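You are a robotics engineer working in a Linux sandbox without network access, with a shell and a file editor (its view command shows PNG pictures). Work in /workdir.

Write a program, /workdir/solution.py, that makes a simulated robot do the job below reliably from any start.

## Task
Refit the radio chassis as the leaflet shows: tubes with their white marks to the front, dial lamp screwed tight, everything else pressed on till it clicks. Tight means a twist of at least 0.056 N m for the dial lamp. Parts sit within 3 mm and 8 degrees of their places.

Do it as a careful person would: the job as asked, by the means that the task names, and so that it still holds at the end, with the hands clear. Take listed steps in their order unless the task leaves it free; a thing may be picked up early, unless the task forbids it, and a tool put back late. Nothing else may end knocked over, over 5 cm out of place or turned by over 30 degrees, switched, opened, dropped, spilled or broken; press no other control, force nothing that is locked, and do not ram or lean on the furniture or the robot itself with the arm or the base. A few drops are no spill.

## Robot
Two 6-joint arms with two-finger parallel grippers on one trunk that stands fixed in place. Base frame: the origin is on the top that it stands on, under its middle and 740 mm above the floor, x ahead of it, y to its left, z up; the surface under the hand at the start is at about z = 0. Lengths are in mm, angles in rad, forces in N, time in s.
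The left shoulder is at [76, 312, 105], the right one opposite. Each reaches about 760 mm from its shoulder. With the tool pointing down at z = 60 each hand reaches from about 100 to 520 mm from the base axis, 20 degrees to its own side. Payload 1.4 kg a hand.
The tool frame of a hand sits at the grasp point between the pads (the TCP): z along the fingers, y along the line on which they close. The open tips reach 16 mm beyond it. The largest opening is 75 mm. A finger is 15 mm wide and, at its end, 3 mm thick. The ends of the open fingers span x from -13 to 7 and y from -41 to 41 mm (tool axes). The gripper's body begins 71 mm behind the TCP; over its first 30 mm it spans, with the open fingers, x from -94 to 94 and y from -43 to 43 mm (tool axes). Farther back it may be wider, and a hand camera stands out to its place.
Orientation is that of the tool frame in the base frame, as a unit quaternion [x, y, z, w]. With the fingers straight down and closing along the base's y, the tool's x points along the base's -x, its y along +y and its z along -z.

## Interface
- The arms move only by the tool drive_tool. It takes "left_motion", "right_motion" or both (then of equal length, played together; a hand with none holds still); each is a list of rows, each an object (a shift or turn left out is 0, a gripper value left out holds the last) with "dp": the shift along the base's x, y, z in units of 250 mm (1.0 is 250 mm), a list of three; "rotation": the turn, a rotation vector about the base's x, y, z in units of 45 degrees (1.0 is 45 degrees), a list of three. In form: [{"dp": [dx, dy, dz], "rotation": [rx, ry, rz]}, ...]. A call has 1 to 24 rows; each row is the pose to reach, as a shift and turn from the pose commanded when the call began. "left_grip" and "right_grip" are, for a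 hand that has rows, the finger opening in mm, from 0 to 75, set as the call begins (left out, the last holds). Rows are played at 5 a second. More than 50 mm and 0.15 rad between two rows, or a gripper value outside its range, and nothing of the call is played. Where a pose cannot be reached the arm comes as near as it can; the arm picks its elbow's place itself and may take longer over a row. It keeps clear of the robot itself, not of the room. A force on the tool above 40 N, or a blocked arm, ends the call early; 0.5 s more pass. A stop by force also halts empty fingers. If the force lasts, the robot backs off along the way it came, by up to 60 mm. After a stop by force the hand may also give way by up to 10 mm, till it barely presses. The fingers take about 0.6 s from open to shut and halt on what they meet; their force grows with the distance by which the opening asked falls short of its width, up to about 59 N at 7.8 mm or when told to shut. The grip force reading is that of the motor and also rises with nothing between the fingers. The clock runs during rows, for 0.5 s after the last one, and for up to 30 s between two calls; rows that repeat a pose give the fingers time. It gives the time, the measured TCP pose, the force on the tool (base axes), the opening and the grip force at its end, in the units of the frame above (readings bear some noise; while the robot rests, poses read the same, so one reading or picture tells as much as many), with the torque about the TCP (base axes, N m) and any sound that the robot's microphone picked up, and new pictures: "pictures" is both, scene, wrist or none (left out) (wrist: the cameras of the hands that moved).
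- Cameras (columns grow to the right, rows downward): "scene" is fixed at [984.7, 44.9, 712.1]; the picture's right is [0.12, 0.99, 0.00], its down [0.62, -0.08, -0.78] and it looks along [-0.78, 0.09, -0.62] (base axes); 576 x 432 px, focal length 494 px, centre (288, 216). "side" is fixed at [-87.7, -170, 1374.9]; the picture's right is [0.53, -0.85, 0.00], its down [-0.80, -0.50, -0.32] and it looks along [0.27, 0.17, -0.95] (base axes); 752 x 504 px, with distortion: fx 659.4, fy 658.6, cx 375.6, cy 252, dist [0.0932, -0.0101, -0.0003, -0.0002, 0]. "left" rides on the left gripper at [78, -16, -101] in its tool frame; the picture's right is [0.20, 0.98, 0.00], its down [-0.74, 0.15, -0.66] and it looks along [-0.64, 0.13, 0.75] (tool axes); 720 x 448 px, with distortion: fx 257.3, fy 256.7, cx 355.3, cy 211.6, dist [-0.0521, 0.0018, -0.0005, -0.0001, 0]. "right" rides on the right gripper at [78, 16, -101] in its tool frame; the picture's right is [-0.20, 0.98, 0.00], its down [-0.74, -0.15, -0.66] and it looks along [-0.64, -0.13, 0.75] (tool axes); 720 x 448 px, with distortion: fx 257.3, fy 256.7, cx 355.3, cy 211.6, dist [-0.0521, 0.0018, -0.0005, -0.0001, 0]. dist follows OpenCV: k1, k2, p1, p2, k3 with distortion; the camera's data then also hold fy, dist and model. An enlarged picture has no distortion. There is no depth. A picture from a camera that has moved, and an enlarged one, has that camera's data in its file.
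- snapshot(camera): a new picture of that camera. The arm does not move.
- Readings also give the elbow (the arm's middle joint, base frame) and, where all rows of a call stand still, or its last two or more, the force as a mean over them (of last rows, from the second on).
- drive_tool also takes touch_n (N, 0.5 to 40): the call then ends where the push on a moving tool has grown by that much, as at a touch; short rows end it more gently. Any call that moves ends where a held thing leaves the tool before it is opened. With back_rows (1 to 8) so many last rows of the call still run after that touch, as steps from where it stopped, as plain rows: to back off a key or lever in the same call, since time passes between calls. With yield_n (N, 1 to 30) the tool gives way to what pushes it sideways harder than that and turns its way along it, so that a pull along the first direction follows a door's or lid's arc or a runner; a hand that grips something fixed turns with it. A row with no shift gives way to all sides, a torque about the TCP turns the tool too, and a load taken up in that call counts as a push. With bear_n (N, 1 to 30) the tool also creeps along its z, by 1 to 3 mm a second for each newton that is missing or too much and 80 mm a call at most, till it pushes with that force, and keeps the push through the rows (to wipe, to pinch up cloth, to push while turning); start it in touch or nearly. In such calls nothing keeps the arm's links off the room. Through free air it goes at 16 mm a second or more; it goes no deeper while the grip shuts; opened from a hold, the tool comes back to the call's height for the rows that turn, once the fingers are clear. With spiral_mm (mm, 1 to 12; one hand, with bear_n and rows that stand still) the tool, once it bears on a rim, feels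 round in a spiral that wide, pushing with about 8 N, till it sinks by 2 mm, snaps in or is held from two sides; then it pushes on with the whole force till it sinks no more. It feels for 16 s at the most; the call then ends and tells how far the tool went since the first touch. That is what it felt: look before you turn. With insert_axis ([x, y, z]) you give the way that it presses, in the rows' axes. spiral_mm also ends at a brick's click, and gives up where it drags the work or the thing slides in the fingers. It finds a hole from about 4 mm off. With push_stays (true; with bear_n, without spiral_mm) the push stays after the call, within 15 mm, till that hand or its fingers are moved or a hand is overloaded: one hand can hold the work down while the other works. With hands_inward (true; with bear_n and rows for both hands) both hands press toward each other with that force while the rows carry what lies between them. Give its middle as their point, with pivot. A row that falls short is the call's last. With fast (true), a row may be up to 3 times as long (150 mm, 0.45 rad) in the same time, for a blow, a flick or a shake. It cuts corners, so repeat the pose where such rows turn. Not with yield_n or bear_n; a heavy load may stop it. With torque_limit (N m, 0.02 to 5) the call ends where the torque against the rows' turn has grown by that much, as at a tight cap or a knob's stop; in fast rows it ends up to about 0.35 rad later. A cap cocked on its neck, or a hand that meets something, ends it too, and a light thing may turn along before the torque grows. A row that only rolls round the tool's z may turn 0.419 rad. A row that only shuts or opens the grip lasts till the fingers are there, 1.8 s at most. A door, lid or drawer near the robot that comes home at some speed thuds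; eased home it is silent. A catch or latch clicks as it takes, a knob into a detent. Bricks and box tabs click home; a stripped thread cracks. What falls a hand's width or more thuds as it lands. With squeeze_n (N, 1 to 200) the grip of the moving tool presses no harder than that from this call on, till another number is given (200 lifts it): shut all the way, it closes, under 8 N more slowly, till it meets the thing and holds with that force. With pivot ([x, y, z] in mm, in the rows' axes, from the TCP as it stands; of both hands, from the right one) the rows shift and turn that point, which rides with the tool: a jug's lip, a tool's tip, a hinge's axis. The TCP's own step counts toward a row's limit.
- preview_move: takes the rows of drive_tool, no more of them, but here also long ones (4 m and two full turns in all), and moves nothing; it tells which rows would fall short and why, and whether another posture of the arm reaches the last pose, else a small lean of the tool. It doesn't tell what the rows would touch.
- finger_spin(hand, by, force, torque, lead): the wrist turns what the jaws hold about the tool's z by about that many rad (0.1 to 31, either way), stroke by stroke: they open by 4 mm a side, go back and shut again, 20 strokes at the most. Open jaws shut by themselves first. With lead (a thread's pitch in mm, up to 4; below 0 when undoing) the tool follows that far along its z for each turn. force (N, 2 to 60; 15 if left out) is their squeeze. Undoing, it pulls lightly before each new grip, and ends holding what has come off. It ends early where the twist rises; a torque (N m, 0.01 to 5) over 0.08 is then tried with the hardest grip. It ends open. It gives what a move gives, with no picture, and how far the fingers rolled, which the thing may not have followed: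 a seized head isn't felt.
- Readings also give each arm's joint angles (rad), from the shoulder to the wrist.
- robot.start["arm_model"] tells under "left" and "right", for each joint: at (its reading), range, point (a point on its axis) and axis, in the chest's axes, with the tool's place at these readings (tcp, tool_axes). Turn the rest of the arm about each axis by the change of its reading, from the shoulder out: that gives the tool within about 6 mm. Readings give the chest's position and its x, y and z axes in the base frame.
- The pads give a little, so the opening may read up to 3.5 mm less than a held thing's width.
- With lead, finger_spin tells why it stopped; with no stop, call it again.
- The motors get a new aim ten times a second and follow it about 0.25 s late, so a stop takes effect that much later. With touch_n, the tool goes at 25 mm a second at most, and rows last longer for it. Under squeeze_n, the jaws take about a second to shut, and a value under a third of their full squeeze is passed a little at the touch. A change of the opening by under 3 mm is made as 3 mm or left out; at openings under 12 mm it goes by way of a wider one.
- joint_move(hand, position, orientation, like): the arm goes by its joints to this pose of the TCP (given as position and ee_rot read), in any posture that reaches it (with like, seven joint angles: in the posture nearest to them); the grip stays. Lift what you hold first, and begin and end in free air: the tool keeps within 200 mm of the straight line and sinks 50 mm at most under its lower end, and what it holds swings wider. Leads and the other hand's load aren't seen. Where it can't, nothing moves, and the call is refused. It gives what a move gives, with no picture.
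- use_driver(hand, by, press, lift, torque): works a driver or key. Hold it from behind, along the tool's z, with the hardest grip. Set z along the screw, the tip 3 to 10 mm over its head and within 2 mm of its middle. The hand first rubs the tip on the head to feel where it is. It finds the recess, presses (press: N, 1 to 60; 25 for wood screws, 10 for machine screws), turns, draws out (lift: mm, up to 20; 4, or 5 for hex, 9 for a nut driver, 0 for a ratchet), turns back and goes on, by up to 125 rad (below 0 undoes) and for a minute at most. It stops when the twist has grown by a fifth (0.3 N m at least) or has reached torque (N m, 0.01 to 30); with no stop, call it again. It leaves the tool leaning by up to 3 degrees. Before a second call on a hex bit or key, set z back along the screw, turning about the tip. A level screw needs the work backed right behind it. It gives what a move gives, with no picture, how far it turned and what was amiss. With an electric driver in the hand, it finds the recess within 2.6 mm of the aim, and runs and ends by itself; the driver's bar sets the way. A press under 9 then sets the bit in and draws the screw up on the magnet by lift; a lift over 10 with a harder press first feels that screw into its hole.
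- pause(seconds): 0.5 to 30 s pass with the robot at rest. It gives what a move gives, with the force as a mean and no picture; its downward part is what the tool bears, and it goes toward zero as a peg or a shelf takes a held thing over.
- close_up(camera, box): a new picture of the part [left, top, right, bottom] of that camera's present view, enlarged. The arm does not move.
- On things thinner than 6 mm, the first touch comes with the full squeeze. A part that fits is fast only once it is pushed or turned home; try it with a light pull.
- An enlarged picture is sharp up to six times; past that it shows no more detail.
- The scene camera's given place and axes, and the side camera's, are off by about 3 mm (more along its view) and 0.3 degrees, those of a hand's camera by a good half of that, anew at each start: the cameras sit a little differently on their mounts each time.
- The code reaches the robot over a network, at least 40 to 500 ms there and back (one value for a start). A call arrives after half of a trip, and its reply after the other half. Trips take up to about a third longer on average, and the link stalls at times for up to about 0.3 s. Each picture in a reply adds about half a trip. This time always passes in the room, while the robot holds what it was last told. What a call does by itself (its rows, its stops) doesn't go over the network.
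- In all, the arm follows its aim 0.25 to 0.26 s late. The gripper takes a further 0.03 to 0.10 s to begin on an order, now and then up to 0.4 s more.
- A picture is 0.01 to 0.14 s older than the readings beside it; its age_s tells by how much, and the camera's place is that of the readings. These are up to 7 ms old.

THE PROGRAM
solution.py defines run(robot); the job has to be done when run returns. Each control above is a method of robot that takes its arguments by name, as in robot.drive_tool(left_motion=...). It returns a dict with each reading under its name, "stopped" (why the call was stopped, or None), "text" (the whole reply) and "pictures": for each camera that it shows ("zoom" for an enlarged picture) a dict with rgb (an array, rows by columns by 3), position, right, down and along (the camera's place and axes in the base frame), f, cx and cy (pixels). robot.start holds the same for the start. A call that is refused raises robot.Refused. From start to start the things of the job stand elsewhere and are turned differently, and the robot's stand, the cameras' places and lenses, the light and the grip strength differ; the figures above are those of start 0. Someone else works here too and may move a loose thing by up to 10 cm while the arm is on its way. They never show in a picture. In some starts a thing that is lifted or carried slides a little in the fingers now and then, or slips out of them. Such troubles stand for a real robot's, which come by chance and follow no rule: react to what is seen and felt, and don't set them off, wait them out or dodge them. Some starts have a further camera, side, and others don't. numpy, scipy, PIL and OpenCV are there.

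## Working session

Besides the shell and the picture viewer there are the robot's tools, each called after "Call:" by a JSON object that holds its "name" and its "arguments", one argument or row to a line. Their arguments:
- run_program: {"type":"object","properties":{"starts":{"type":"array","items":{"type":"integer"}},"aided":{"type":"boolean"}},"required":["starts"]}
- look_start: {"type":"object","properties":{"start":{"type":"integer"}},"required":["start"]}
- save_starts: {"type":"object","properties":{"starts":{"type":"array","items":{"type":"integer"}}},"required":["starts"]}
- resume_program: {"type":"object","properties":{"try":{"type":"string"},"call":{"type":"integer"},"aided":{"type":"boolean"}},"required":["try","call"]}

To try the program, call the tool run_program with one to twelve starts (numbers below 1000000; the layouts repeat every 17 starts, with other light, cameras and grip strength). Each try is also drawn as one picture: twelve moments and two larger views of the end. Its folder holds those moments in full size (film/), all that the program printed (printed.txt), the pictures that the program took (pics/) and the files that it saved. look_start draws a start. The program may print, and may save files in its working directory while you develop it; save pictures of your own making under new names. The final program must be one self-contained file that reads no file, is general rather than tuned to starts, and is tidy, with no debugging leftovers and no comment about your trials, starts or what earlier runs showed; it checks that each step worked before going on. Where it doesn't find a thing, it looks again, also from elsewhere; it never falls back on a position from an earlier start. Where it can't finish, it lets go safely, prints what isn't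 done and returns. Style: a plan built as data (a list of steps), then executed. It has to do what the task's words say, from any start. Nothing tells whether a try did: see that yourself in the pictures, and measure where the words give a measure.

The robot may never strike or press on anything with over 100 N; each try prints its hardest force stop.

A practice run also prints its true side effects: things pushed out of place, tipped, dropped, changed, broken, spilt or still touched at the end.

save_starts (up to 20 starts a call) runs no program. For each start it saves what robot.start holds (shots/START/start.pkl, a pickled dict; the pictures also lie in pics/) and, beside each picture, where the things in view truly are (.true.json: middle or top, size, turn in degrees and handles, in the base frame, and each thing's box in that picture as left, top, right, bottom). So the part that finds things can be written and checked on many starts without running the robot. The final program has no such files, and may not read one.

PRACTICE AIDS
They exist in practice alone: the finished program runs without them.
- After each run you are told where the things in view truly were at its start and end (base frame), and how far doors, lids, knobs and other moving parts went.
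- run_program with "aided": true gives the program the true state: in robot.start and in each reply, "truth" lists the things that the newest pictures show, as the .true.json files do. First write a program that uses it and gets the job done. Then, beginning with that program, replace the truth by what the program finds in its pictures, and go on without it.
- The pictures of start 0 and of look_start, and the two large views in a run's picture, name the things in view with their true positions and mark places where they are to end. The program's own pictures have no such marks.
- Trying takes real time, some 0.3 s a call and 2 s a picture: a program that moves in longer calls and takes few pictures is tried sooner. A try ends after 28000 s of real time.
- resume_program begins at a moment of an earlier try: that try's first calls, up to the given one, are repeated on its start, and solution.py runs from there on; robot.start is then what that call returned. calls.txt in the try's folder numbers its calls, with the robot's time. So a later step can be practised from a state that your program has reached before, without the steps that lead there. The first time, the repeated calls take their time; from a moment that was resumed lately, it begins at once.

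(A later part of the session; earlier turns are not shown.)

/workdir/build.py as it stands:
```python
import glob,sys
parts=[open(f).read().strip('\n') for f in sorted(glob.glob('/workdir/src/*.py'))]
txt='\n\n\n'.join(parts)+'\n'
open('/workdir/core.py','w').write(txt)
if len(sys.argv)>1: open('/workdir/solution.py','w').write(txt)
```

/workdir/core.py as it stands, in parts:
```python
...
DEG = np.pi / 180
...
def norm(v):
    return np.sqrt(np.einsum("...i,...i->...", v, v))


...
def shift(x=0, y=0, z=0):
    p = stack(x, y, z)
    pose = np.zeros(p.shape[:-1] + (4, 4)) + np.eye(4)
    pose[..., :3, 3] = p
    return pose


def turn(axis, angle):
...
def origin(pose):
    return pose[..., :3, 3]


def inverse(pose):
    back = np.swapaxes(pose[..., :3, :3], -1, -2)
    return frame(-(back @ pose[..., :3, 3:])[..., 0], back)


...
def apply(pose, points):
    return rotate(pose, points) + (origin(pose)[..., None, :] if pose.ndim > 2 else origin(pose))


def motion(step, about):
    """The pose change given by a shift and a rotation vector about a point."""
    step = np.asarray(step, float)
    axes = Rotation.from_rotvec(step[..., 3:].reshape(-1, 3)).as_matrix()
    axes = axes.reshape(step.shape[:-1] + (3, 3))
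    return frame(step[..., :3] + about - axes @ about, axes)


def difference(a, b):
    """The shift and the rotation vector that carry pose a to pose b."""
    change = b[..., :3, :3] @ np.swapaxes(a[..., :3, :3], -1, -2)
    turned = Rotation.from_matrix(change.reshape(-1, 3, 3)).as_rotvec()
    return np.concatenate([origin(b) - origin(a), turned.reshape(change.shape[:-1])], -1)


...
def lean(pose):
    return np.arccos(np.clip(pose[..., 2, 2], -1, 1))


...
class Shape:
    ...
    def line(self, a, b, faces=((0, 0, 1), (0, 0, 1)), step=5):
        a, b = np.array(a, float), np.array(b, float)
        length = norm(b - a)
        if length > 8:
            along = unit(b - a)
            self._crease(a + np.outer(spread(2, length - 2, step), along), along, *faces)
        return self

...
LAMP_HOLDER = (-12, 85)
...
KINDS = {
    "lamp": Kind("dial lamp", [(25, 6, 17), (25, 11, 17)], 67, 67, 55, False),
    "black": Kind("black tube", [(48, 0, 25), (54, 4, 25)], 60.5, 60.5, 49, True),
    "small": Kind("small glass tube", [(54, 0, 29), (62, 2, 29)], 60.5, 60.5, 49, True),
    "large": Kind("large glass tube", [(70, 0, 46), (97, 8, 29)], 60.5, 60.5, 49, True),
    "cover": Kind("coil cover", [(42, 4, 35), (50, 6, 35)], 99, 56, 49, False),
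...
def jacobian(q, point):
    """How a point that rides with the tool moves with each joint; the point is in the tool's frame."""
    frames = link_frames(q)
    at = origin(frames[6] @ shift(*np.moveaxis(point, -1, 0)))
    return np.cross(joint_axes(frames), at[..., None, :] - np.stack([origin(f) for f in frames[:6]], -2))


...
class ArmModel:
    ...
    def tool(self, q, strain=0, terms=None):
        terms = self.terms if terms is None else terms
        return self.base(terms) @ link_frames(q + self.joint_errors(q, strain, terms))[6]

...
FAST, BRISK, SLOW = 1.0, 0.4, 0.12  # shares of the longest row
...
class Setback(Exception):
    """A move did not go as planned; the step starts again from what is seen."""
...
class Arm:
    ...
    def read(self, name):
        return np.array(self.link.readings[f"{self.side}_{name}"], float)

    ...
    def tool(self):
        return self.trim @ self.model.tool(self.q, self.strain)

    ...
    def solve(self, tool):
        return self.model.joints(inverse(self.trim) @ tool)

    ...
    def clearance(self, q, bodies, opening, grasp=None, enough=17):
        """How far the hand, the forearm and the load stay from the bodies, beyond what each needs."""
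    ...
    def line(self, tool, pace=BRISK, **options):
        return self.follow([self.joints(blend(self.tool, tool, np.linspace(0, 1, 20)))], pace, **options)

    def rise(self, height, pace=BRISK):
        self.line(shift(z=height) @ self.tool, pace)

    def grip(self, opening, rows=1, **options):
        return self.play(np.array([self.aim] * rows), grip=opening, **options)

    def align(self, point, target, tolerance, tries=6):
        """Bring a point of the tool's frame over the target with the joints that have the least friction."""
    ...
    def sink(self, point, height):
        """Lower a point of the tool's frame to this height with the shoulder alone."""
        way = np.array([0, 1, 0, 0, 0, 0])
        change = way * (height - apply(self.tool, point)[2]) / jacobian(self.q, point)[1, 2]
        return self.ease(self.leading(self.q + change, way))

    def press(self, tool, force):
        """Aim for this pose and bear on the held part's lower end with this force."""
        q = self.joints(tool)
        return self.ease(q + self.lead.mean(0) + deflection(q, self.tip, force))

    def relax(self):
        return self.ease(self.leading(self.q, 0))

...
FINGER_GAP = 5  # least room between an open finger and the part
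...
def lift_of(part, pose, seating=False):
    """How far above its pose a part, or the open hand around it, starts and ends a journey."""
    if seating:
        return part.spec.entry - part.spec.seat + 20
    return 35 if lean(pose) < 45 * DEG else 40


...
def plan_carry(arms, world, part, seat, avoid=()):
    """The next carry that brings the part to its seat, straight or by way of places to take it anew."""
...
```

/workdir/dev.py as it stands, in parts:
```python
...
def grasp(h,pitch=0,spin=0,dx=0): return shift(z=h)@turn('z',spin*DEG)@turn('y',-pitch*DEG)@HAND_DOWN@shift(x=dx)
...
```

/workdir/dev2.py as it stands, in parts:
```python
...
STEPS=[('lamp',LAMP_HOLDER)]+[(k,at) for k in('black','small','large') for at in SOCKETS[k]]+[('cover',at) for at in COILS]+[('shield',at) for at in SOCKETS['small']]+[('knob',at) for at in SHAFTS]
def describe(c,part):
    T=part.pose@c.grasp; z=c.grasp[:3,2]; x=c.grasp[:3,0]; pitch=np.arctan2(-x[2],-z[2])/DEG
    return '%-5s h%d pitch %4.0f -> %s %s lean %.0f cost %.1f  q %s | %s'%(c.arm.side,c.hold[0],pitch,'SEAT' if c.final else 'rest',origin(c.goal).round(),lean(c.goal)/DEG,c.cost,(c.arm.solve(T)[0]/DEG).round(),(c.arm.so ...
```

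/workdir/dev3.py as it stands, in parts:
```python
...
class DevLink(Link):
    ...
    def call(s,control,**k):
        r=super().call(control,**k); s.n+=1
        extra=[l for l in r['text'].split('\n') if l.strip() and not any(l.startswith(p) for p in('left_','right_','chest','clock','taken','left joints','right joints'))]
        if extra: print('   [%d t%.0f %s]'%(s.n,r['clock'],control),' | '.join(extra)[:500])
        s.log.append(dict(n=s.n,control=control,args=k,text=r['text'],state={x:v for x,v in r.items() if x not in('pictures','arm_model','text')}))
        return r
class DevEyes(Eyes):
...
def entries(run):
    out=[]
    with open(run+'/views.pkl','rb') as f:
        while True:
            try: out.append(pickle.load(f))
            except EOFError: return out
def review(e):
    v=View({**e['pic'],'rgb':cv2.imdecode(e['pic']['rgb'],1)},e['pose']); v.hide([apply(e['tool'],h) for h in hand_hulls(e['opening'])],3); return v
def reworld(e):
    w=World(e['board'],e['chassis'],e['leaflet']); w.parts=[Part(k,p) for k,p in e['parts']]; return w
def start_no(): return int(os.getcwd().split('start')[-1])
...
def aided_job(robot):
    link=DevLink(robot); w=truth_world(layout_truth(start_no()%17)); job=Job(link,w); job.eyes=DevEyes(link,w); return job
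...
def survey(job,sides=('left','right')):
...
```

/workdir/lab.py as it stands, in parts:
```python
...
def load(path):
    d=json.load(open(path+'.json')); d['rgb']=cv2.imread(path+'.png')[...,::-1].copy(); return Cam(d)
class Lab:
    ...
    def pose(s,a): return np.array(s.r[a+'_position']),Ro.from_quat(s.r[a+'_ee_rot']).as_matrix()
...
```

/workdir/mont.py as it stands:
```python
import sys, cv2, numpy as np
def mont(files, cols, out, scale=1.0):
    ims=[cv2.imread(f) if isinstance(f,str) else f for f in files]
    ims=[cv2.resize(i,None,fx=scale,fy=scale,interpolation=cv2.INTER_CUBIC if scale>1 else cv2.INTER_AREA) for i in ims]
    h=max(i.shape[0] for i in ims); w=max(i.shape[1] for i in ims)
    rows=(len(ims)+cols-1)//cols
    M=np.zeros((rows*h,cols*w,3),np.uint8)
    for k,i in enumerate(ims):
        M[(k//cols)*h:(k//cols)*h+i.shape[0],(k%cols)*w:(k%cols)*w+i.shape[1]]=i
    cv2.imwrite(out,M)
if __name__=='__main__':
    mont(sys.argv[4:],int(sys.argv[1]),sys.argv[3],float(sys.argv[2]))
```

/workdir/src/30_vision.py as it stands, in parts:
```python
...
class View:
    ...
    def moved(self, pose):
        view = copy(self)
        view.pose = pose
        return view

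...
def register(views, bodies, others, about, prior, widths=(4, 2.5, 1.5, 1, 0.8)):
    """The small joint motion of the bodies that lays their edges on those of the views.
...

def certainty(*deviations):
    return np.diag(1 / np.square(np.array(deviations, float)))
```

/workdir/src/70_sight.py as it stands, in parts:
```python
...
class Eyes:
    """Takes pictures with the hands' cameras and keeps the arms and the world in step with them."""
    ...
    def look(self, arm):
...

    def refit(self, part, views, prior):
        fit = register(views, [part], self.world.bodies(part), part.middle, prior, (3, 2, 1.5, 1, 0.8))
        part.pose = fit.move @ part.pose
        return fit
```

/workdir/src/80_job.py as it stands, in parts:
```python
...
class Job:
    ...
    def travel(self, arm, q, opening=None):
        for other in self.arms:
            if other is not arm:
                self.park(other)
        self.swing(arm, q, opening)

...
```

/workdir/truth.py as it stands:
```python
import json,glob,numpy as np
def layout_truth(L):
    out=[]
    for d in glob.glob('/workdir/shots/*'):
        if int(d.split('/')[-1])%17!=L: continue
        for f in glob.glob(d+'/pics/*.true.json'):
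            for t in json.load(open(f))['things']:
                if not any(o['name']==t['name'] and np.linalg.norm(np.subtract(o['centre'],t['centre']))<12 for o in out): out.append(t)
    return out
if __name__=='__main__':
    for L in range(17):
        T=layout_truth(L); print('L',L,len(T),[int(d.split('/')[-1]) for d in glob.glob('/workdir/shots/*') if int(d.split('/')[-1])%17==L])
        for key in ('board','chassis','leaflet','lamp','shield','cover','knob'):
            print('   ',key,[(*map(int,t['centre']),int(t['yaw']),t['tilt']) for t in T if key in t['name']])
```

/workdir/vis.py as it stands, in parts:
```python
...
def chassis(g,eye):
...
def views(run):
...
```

```bash
cd /workdir; awk 'NR%4==1' /tmp/mon.txt | head -30
cat > t22.py <<'EOF'
from dev3 import *
import sys
E=entries(sys.argv[1]); print(len(E))
mont([review(e).rgb[...,::-1] for e in E],3,'v/a.png',0.85)
EOF
python3 t22.py runs/012_start0
```

```text
21:37:05 354 1 0.33
21:37:25 329 1 0.23
21:37:45 332 1 0.16
21:38:05 332 1 0.12
21:38:26 332 1 0.08
21:38:46 327 1 0.06
21:39:06 331 1 0.10
21:39:26 741 17 0.07
21:39:46 875 17 0.05
21:40:06 1257 33 0.12
21:40:26 1475 33 0.15
21:40:46 1509 33 0.17
21:41:06 1777 43 0.31
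21:41:26 1565 34 0.58
21:41:46 1187 24 0.48
21:42:06 1019 18 0.34
21:42:26 535 8 0.25
21:42:47 356 1 0.17
11
```

View /workdir/v/a.png

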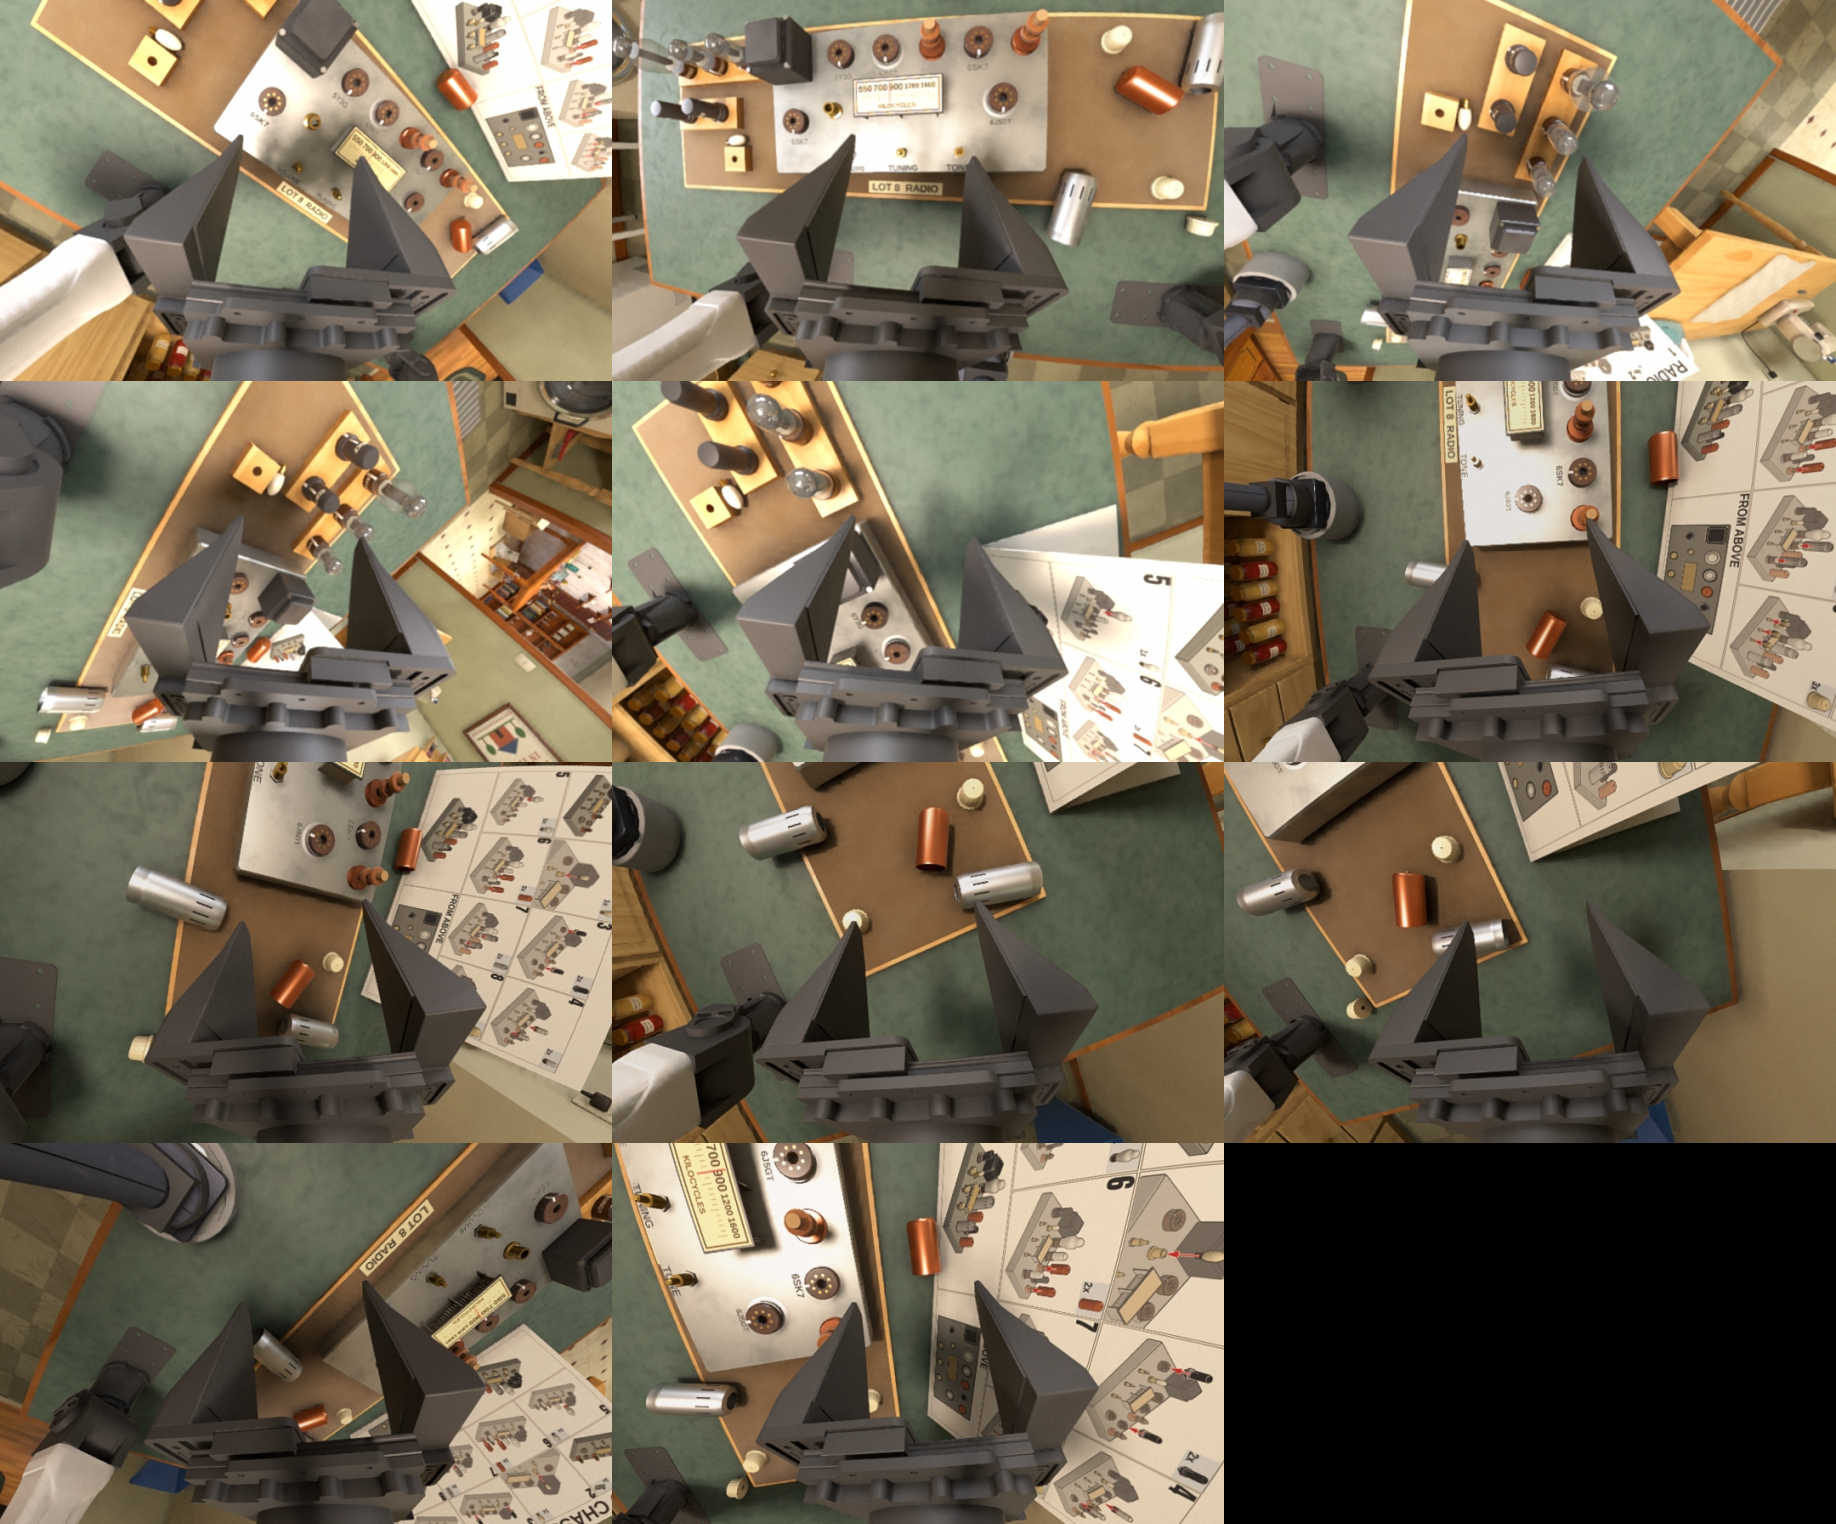

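```bash
cd /workdir && python3 - <<'EOF'
p='/workdir/src/30_vision.py'; s=open(p).read()
s=s.replace('''def certainty(*deviations):
    return np.diag(1 / np.square(np.array(deviations, float)))''','''def certainty(*deviations, axes=None):
    """The information matrix for these standard deviations, along the axes of a pose if one is given."""
    information = np.diag(1 / np.square(np.array(deviations, float)))
    if axes is None:
        return information
    turned = np.kron(np.eye(2), axes[:3, :3])
    return turned @ information @ turned.T''')
open(p,'w').write(s)
p='/workdir/src/70_sight.py'; s=open(p).read()
s=s[:s.index("    def refit(")]+'''    def refit(self, part, views, prior, about=None):
        about = part.middle if about is None else about
        fit = register(views, [part], self.world.bodies(part), about, prior, (3, 2, 1.5, 1, 0.8))
        part.pose = fit.move @ part.pose
        return fit

    def check(self, arm, part):
        """Look at a loose part from where the arm is and correct its pose."""
        view = self.look(arm)
        tilt = 0.004 if lean(part.pose) < 5 * DEG else 0.02
        return self.refit(part, [view], certainty(2.5, 2.5, 0.7, tilt, tilt, 0.05))

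    def check_load(self, arm):
        """Look at the held part and correct the grasp."""
        view, part = self.look(arm), arm.load
        part.views = [view] + [old.moved(view.pose) for old in part.views[:1]]
        fit = self.refit(part, part.views, certainty(0.7, 0.5, 0.7, 0.004, 0.012, 0.004, axes=arm.tool), origin(arm.tool))
        arm.grasp = inverse(part.pose) @ arm.tool
        return fit
'''
open(p,'w').write(s)
p='/workdir/src/80_job.py'; s=open(p).read()
s+='''
    def roomy_opening(self, arm, part, tool, width):
        """The widest opening at which the fingers still have room beside the part."""
        q, bodies = arm.solve(tool)[0][None], self.world.bodies(part)
        return max(width + 2 * np.array([FINGER_GAP, 7, 10]),
                   key=lambda opening: min(arm.clearance(q, bodies, opening)[0] + 1.5, (opening - width) / 2))

    def take(self, part, carry):
        arm, (height, _, width) = carry.arm, carry.hold
        opening = self.roomy_opening(arm, part, part.pose @ carry.grasp, width)
        lift = lift_of(part, part.pose)
        self.travel(arm, arm.solve(shift(z=lift) @ part.pose @ carry.grasp)[0], opening)
        self.eyes.check(arm, part)
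        for attempt in range(3):
            arm.line(part.pose @ carry.grasp, SLOW if attempt else BRISK)
            self.eyes.check(arm, part)
            if norm(origin(arm.tool) - origin(part.pose @ carry.grasp)) < 2.5:
                break
        arm.grip(0, rows=2)
        if abs(arm.opening - width) > 4:
            raise Setback("the fingers closed on something else")
        self.eyes.check(arm, part)
        held = apply(part.pose, np.array([0, 0, height]))
        across, axis = arm.tool[:3, 1], part.pose[:3, 2]
        square = motion(np.r_[0, 0, 0, np.cross(across, axis) * (across @ axis)], held)
        arm.load, arm.grasp, part.views = part, inverse(square @ part.pose) @ arm.tool, []
        arm.rise(lift)

    def release(self, arm, width):
        part, arm.load = arm.load, None
        part.views = []
        arm.grip(self.roomy_opening(arm, part, arm.tool, width), rows=2)
        arm.rise(lift_of(part, part.pose))

    def hover(self, arm, goal, height):
        """Hold the part just over this height, lined up so that it sinks onto its place."""
        arm.line(shift(z=height + 5 - origin(goal)[2]) @ goal @ arm.grasp)
        self.eyes.check_load(arm)
        path = jacobian(arm.q, arm.tip)[1]
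        drift = path / path[2] * (height - origin(arm.load.pose)[2])
        return arm.align(arm.tip, origin(goal) - drift, 0.6)
'''
open(p,'w').write(s)
EOF
cat >> dev3.py <<'EOF'
import sys,traceback
def truth_of(job,part):
    T=[t for t in job.link.readings.get('truth',[]) if part.kind in t['name']]
    return min(T,key=lambda t:norm(np.array(t['centre'])-part.middle)) if T else None
def report(job,arm,part,goal,tag):
    d=difference(goal,part.pose); t=truth_of(job,part)
    print('  %d %-8s'%(job.link.n,tag),d[:3].round(1),(d[3:]/DEG).round(1),'F',arm.read('ft_force'),'w',arm.opening,'| truth-est',t and ((np.array(t['centre'])-part.middle).round(1),t['centre'][2],t['tilt'],t['yaw']))
def _refit(s,part,views,prior,about=None):
    b=part.pose.copy(); f=Eyes.refit(s,part,views,prior,about); d=difference(b,part.pose)
    print('      fit',part.kind,'q%.2f n%d'%(f.quality,f.count),d[:3].round(1),(d[3:]/DEG).round(1)); return f
DevEyes.refit=_refit
def logged(f):
    def run(robot):
        out=sys.stdout; sys.stdout=open('log.txt','w',buffering=1); job=aided_job(robot); t0=time.process_time()
        try: f(job)
        except Exception: traceback.print_exc(file=sys.stdout); print(traceback.format_exc()[-300:],file=out)
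        finally: pickle.dump(job.link.log,open('log.pkl','wb')); print('cpu',time.process_time()-t0); sys.stdout=out
    return run
def choose(job,kind,at):
    seat=job.world.chassis.pose@shift(*at,KINDS[kind].seat)
    opts=[(plan_carry(job.arms,job.world,p,seat),p) for p in job.world.parts if p.kind==kind and not p.fitted]
    c,p=min(opts,key=lambda o:o[0].cost if o[0] else 1e9); print('PLAN',kind,at,describe(c,p)); return c,p
def zoom(job,arm,name):
    cv2.imwrite(name+'.png',job.link.call('close_up',camera=arm.side,box=[235,60,475,260])['pictures']['zoom']['rgb'][...,::-1])
EOF
cat > solution.py <<'EOF'
import sys,os; sys.path.insert(0,'/workdir')
from dev3 import *
def bring(job,kind,at):
    c,p=choose(job,kind,at); a=c.arm
    job.take(p,c); report(job,a,p,c.goal,'lifted')
    job.travel(a,a.solve(shift(z=lift_of(p,c.goal,True))@c.goal@a.grasp)[0]); job.eyes.check_load(a); report(job,a,p,c.goal,'gate')
    return c,p,a
def push(job,a,p,goal,forces):
    for F in forces:
        r=a.press(goal@a.grasp,(0,0,-F)); report(job,a,p,goal,'F%d'%F)
        if r.get('heard'): return True
def go(job):
    S=start_no()
    survey(job,('left',) if S in(13,30,64) else ('right',))
    if S==13:
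        c,p,a=bring(job,'lamp',LAMP_HOLDER)
        print('miss',job.hover(a,c.goal,67)); report(job,a,p,c.goal,'hover'); zoom(job,a,'z0')
        a.sink(a.tip,62); report(job,a,p,c.goal,'sunk'); push(job,a,p,c.goal,(3,)); job.eyes.check_load(a); report(job,a,p,c.goal,'seen'); zoom(job,a,'z1')
        for i in range(3):
            r=job.link.call('finger_spin',hand=a.side,by=12.0,force=15,torque=0.075,lead=1.8); print(r['text'][-700:]); a.aim=a.q
            job.eyes.look(a); report(job,a,p,c.goal,'spun'); print(origin(a.tool),a.q/DEG); zoom(job,a,'z2_%d'%i)
    if S==30:
        for kind,at in STEPS[1:6]:
            c,p,a=bring(job,kind,at)
            print('miss',job.hover(a,c.goal,60.5)); report(job,a,p,c.goal,'hover')
            a.sink(a.tip,56); report(job,a,p,c.goal,'sunk'); ok=push(job,a,p,c.goal,(6,12,18,24,30))
            job.eyes.check_load(a); report(job,a,p,c.goal,'seen'); a.relax(); job.release(a,c.hold[2]); p.pose=c.goal; p.fitted=True; job.eyes.check(a,p); report(job,a,p,c.goal,'left')
    if S==64:
        for kind,at in (STEPS[1],STEPS[3]):
            c,p,a=bring(job,kind,at)
            for dx,dy,yw in ((2,0,0),(0,3,0),(-4,0,0),(0,0,7),(0,0,-14),(0,0,25),(0,-1.5,0)):
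                print('=====',dx,dy,yw); g=c.goal@shift(dx,dy)@turn('z',yw*DEG)
                job.hover(a,g,60.5); report(job,a,p,c.goal,'hover')
                a.sink(a.tip,56); report(job,a,p,c.goal,'sunk'); ok=push(job,a,p,g,(8,20))
                job.eyes.check_load(a); report(job,a,p,c.goal,'seen')
                if dy==-1.5: break
                a.relax()
                for F in (10,20,30):
                    if origin(p.pose)[2]>57: break
                    a.press(shift(z=8)@a.tool,(0,0,F)); report(job,a,p,c.goal,'pull%d'%F)
                a.line(shift(z=28)@c.goal@a.grasp)
            a.relax(); job.release(a,c.hold[2]); p.pose=c.goal; p.fitted=True
    if S==2:
        for kind,at in STEPS[10:]:
            c,p,a=bring(job,kind,at)
            print('miss',job.hover(a,c.goal,74)); report(job,a,p,c.goal,'hover'); zoom(job,a,'z%d'%at[1])
            a.sink(a.tip,70); report(job,a,p,c.goal,'sunk'); ok=push(job,a,p,c.goal,(6,12,18,24,30))
            job.eyes.check_load(a); report(job,a,p,c.goal,'seen'); a.relax(); job.release(a,c.hold[2]); p.fitted=True; job.eyes.check(a,p); report(job,a,p,c.goal,'left'); zoom(job,a,'y%d'%at[1])
run=logged(go)
EOF
python3 build.py; python3 -c "import solution"
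```

```text
(no output)
```

Call:
{"name": "run_program", "arguments": {
  "starts": [13,30,64,2],
  "aided": true
}}

```text
start 13: the program ran to its end; ended at 37 s after 27 calls; force stops 0; side effects: rd lamp is still touched; picture: runs/013_start13/film.png
truly, at the start (base frame, mm): radio chassis middle [352.0, 30.0, 57.0], turned -90.0 degrees; large glass tube middle [415.0, 400.0, 67.0], turned -90.0 degrees; small glass tube middle [415.0, 335.0, 53.0], turned -70.0 degrees; small glass tube middle [415.0, 270.0, 53.0], turned -105.0 degrees; black metal tube middle [340.0, 400.0, 44.0], turned -115.0 degrees; black metal tube middle [340.0, 335.0, 44.0], turned -80.0 degrees; silver tube shield middle [477.0, -192.0, 27.0], turned 52.0 degrees; silver tube shield middle [252.0, -400.0, 27.0], turned -139.0 degrees; copper coil cover middle [482.0, -262.0, 24.0], turned -28.0 degrees; copper coil cover middle [440.0, -367.0, 27.0], turned -2.0 degrees; cream knob middle [337.0, -213.0, 19.0], turned -174.0 degrees; cream knob middle [148.0, -248.0, 10.0], turned 149.0 degrees; cream knob middle [199.0, -336.0, 15.0], turned -128.0 degrees; dial lamp middle [265.0, 310.0, 33.0], turned -90.0 degrees; brown felt board middle [340.0, 30.0, 13.0], turned -90.0 degrees; radio leaflet middle [625.0, 20.0, 133.0], turned -89.0 degrees
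truly, at the end (base frame, mm): radio chassis middle [352.0, 30.0, 57.0], turned -90.0 degrees; large glass tube middle [415.0, 400.0, 67.0], turned -90.0 degrees; small glass tube middle [415.0, 335.0, 53.0], turned -70.0 degrees; small glass tube middle [415.0, 270.0, 53.0], turned -105.0 degrees; black metal tube middle [340.0, 400.0, 44.0], turned -115.0 degrees; black metal tube middle [340.0, 335.0, 44.0], turned -80.0 degrees; silver tube shield middle [477.0, -192.0, 27.0], turned 52.0 degrees; silver tube shield middle [252.0, -400.0, 27.0], turned -139.0 degrees; copper coil cover middle [482.0, -262.0, 24.0], turned -28.0 degrees; copper coil cover middle [440.0, -367.0, 27.0], turned -2.0 degrees; cream knob middle [337.0, -213.0, 19.0], turned -174.0 degrees; cream knob middle [148.0, -248.0, 10.0], turned 149.0 degrees; cream knob middle [199.0, -336.0, 15.0], turned -128.0 degrees; dial lamp middle [340.0, 113.0, 92.0], turned 30.0 degrees; brown felt board middle [340.0, 30.0, 13.0], turned -90.0 degrees; radio leaflet middle [625.0, 20.0, 133.0], turned -89.0 degrees
])
                            ~~~~~~~~~~~~~^^^^^^^^^^^^^^^^^^^^^^^^^^^^^^^^^^^^^^^^^^^^^^^^^
  File "/workdir/dev3.py", line 10, in call
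    if extra: print('   [%d t%.0f %s]'%(s.n,r['clock'],control),' | '.join(extra)[:500])
                                            ~^^^^^^^^^
KeyError: 'clock'

start 30: the program ran to its end; ended at 177 s after 139 calls; force stops 0; side effects: none; picture: runs/013_start30/film.png
truly, at the start (base frame, mm): radio chassis middle [352.0, 30.0, 57.0], turned -90.0 degrees; large glass tube middle [415.0, 400.0, 67.0], turned -90.0 degrees; small glass tube middle [415.0, 335.0, 53.0], turned -70.0 degrees; small glass tube middle [415.0, 270.0, 53.0], turned -105.0 degrees; black metal tube middle [340.0, 400.0, 44.0], turned -115.0 degrees; black metal tube middle [340.0, 335.0, 44.0], turned -80.0 degrees; silver tube shield middle [477.0, -192.0, 27.0], turned 52.0 degrees; silver tube shield middle [252.0, -400.0, 27.0], turned -139.0 degrees; copper coil cover middle [482.0, -262.0, 24.0], turned -28.0 degrees; copper coil cover middle [440.0, -367.0, 27.0], turned -2.0 degrees; cream knob middle [337.0, -213.0, 19.0], turned -174.0 degrees; cream knob middle [148.0, -248.0, 10.0], turned 149.0 degrees; cream knob middle [199.0, -336.0, 15.0], turned -128.0 degrees; dial lamp middle [265.0, 310.0, 33.0], turned -90.0 degrees; brown felt board middle [340.0, 30.0, 13.0], turned -90.0 degrees; radio leaflet middle [625.0, 20.0, 133.0], turned -89.0 degrees
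truly, at the end (base frame, mm): radio chassis middle [352.0, 30.0, 57.0], turned -90.0 degrees; large glass tube middle [410.0, 102.0, 105.0], turned -90.0 degrees; small glass tube middle [410.0, 42.0, 91.0], turned -90.0 degrees; small glass tube middle [344.0, -95.0, 91.0], turned -90.0 degrees; black metal tube middle [327.0, 170.0, 82.0], turned -90.0 degrees; black metal tube middle [410.0, -68.0, 82.0], turned -90.0 degrees; silver tube shield middle [477.0, -192.0, 27.0], turned 52.0 degrees; silver tube shield middle [252.0, -400.0, 27.0], turned -139.0 degrees; copper coil cover middle [482.0, -261.0, 24.0], turned -21.0 degrees; copper coil cover middle [440.0, -367.0, 27.0], turned -2.0 degrees; cream knob middle [337.0, -213.0, 19.0], turned -174.0 degrees; cream knob middle [148.0, -248.0, 10.0], turned 149.0 degrees; cream knob middle [199.0, -336.0, 15.0], turned -128.0 degrees; dial lamp middle [265.0, 310.0, 33.0], turned -90.0 degrees; brown felt board middle [340.0, 30.0, 13.0], turned -90.0 degrees; radio leaflet middle [625.0, 20.0, 133.0], turned -89.0 degrees

start 64: the program ran to its end; ended at 186 s after 144 calls; force stops 1, the hardest at 40 N; side effects: rd glass1 is still touched; picture: runs/013_start64/film.png
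truly, at the start (base frame, mm): radio chassis middle [352.0, 30.0, 57.0], turned -90.0 degrees; large glass tube middle [415.0, 400.0, 67.0], turned -90.0 degrees; small glass tube middle [415.0, 335.0, 53.0], turned -70.0 degrees; small glass tube middle [415.0, 270.0, 53.0], turned -105.0 degrees; black metal tube middle [340.0, 400.0, 44.0], turned -115.0 degrees; black metal tube middle [340.0, 335.0, 44.0], turned -80.0 degrees; silver tube shield middle [477.0, -192.0, 27.0], turned 52.0 degrees; silver tube shield middle [252.0, -400.0, 27.0], turned -139.0 degrees; copper coil cover middle [482.0, -262.0, 24.0], turned -28.0 degrees; copper coil cover middle [440.0, -367.0, 27.0], turned -2.0 degrees; cream knob middle [337.0, -213.0, 19.0], turned -174.0 degrees; cream knob middle [148.0, -248.0, 10.0], turned 149.0 degrees; cream knob middle [199.0, -336.0, 15.0], turned -128.0 degrees; dial lamp middle [265.0, 310.0, 33.0], turned -90.0 degrees; brown felt board middle [340.0, 30.0, 13.0], turned -90.0 degrees; radio leaflet middle [625.0, 20.0, 133.0], turned -89.0 degrees
truly, at the end (base frame, mm): radio chassis middle [352.0, 30.0, 57.0], turned -90.0 degrees; large glass tube middle [415.0, 400.0, 67.0], turned -90.0 degrees; small glass tube middle [415.0, 335.0, 53.0], turned -70.0 degrees; small glass tube middle [337.0, -94.0, 103.0], turned -91.0 degrees; black metal tube middle [327.0, 170.0, 82.0], turned -90.0 degrees; black metal tube middle [340.0, 335.0, 44.0], turned -80.0 degrees; silver tube shield middle [477.0, -192.0, 27.0], turned 52.0 degrees; silver tube shield middle [252.0, -400.0, 27.0], turned -139.0 degrees; copper coil cover middle [482.0, -261.0, 24.0], turned -21.0 degrees; copper coil cover middle [440.0, -367.0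, 27.0], turned -2.0 degrees; cream knob middle [337.0, -213.0, 19.0], turned -174.0 degrees; cream knob middle [148.0, -248.0, 10.0], turned 149.0 degrees; cream knob middle [199.0, -336.0, 15.0], turned -128.0 degrees; dial lamp middle [265.0, 310.0, 33.0], turned -90.0 degrees; brown felt board middle [340.0, 30.0, 13.0], turned -90.0 degrees; radio leaflet middle [625.0, 20.0, 133.0], turned -89.0 degrees
~~~~^^^^^^^^^^^^^^^^^^^^^^^^^^^^^^^^^^^^^^^^
  File "/workdir/core.py", line 810, in play
    raise Setback(reply["stopped"])
core.Setback: stopped in row 2 (left hand): the force on the tool passed its limit at 40 N (the readings are from after the stop); the commanded pose is now the measured one

start 2: the program ran to its end; ended at 46 s after 24 calls; force stops 0; side effects: none; picture: runs/013_start2/film.png
truly, at the start (base frame, mm): radio chassis middle [367.0, 138.0, 57.0], turned -91.0 degrees; large glass tube middle [439.0, 506.0, 67.0], turned -91.0 degrees; small glass tube middle [437.0, 441.0, 53.0], turned -71.0 degrees; small glass tube middle [436.0, 376.0, 53.0], turned -106.0 degrees; black metal tube middle [364.0, 508.0, 44.0], turned -116.0 degrees; black metal tube middle [362.0, 443.0, 44.0], turned -81.0 degrees; silver tube shield middle [375.0, -220.0, 29.0], turned 108.0 degrees; silver tube shield middle [450.0, -273.0, 28.0], turned 150.0 degrees; copper coil cover middle [425.0, -94.0, 27.0], turned 126.0 degrees; copper coil cover middle [225.0, -81.0, 27.0], turned 69.0 degrees; cream knob middle [273.0, -274.0, 19.0], turned 101.0 degrees; cream knob middle [170.0, -181.0, 10.0], turned 56.0 degrees; cream knob middle [237.0, -208.0, 19.0], turned 177.0 degrees; dial lamp middle [287.0, 420.0, 33.0],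 turned -91.0 degrees; brown felt board middle [355.0, 138.0, 13.0], turned -91.0 degrees; radio leaflet middle [618.0, 159.0, 133.0], turned -93.0 degrees
truly, at the end (base frame, mm): radio chassis middle [367.0, 138.0, 57.0], turned -91.0 degrees; large glass tube middle [439.0, 506.0, 67.0], turned -91.0 degrees; small glass tube middle [437.0, 441.0, 53.0], turned -71.0 degrees; small glass tube middle [436.0, 376.0, 53.0], turned -106.0 degrees; black metal tube middle [364.0, 508.0, 44.0], turned -116.0 degrees; black metal tube middle [362.0, 443.0, 44.0], turned -81.0 degrees; silver tube shield middle [375.0, -220.0, 29.0], turned 108.0 degrees; silver tube shield middle [450.0, -273.0, 28.0], turned 150.0 degrees; copper coil cover middle [425.0, -94.0, 27.0], turned 126.0 degrees; copper coil cover middle [225.0, -81.0, 27.0], turned 69.0 degrees; cream knob middle [273.0, -274.0, 19.0], turned 101.0 degrees; cream knob middle [149.0, -199.0, 10.0], turned 62.0 degrees; cream knob middle [237.0, -208.0, 19.0], turned 177.0 degrees; dial lamp middle [287.0, 420.0, 33.0], turned -91.0 degrees; brown felt board middle [355.0, 138.0, 13.0], turned -91.0 degrees
ind,at)
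          ~~~~~^^^^^^^^^^^^^
  File "solution.py", line 5, in bring
    job.take(p,c); report(job,a,p,c.goal,'lifted')
    ~~~~~~~~^^^^^
  File "/workdir/core.py", line 1194, in take
    raise Setback("the fingers closed on something else")
core.Setback: the fingers closed on something else
```

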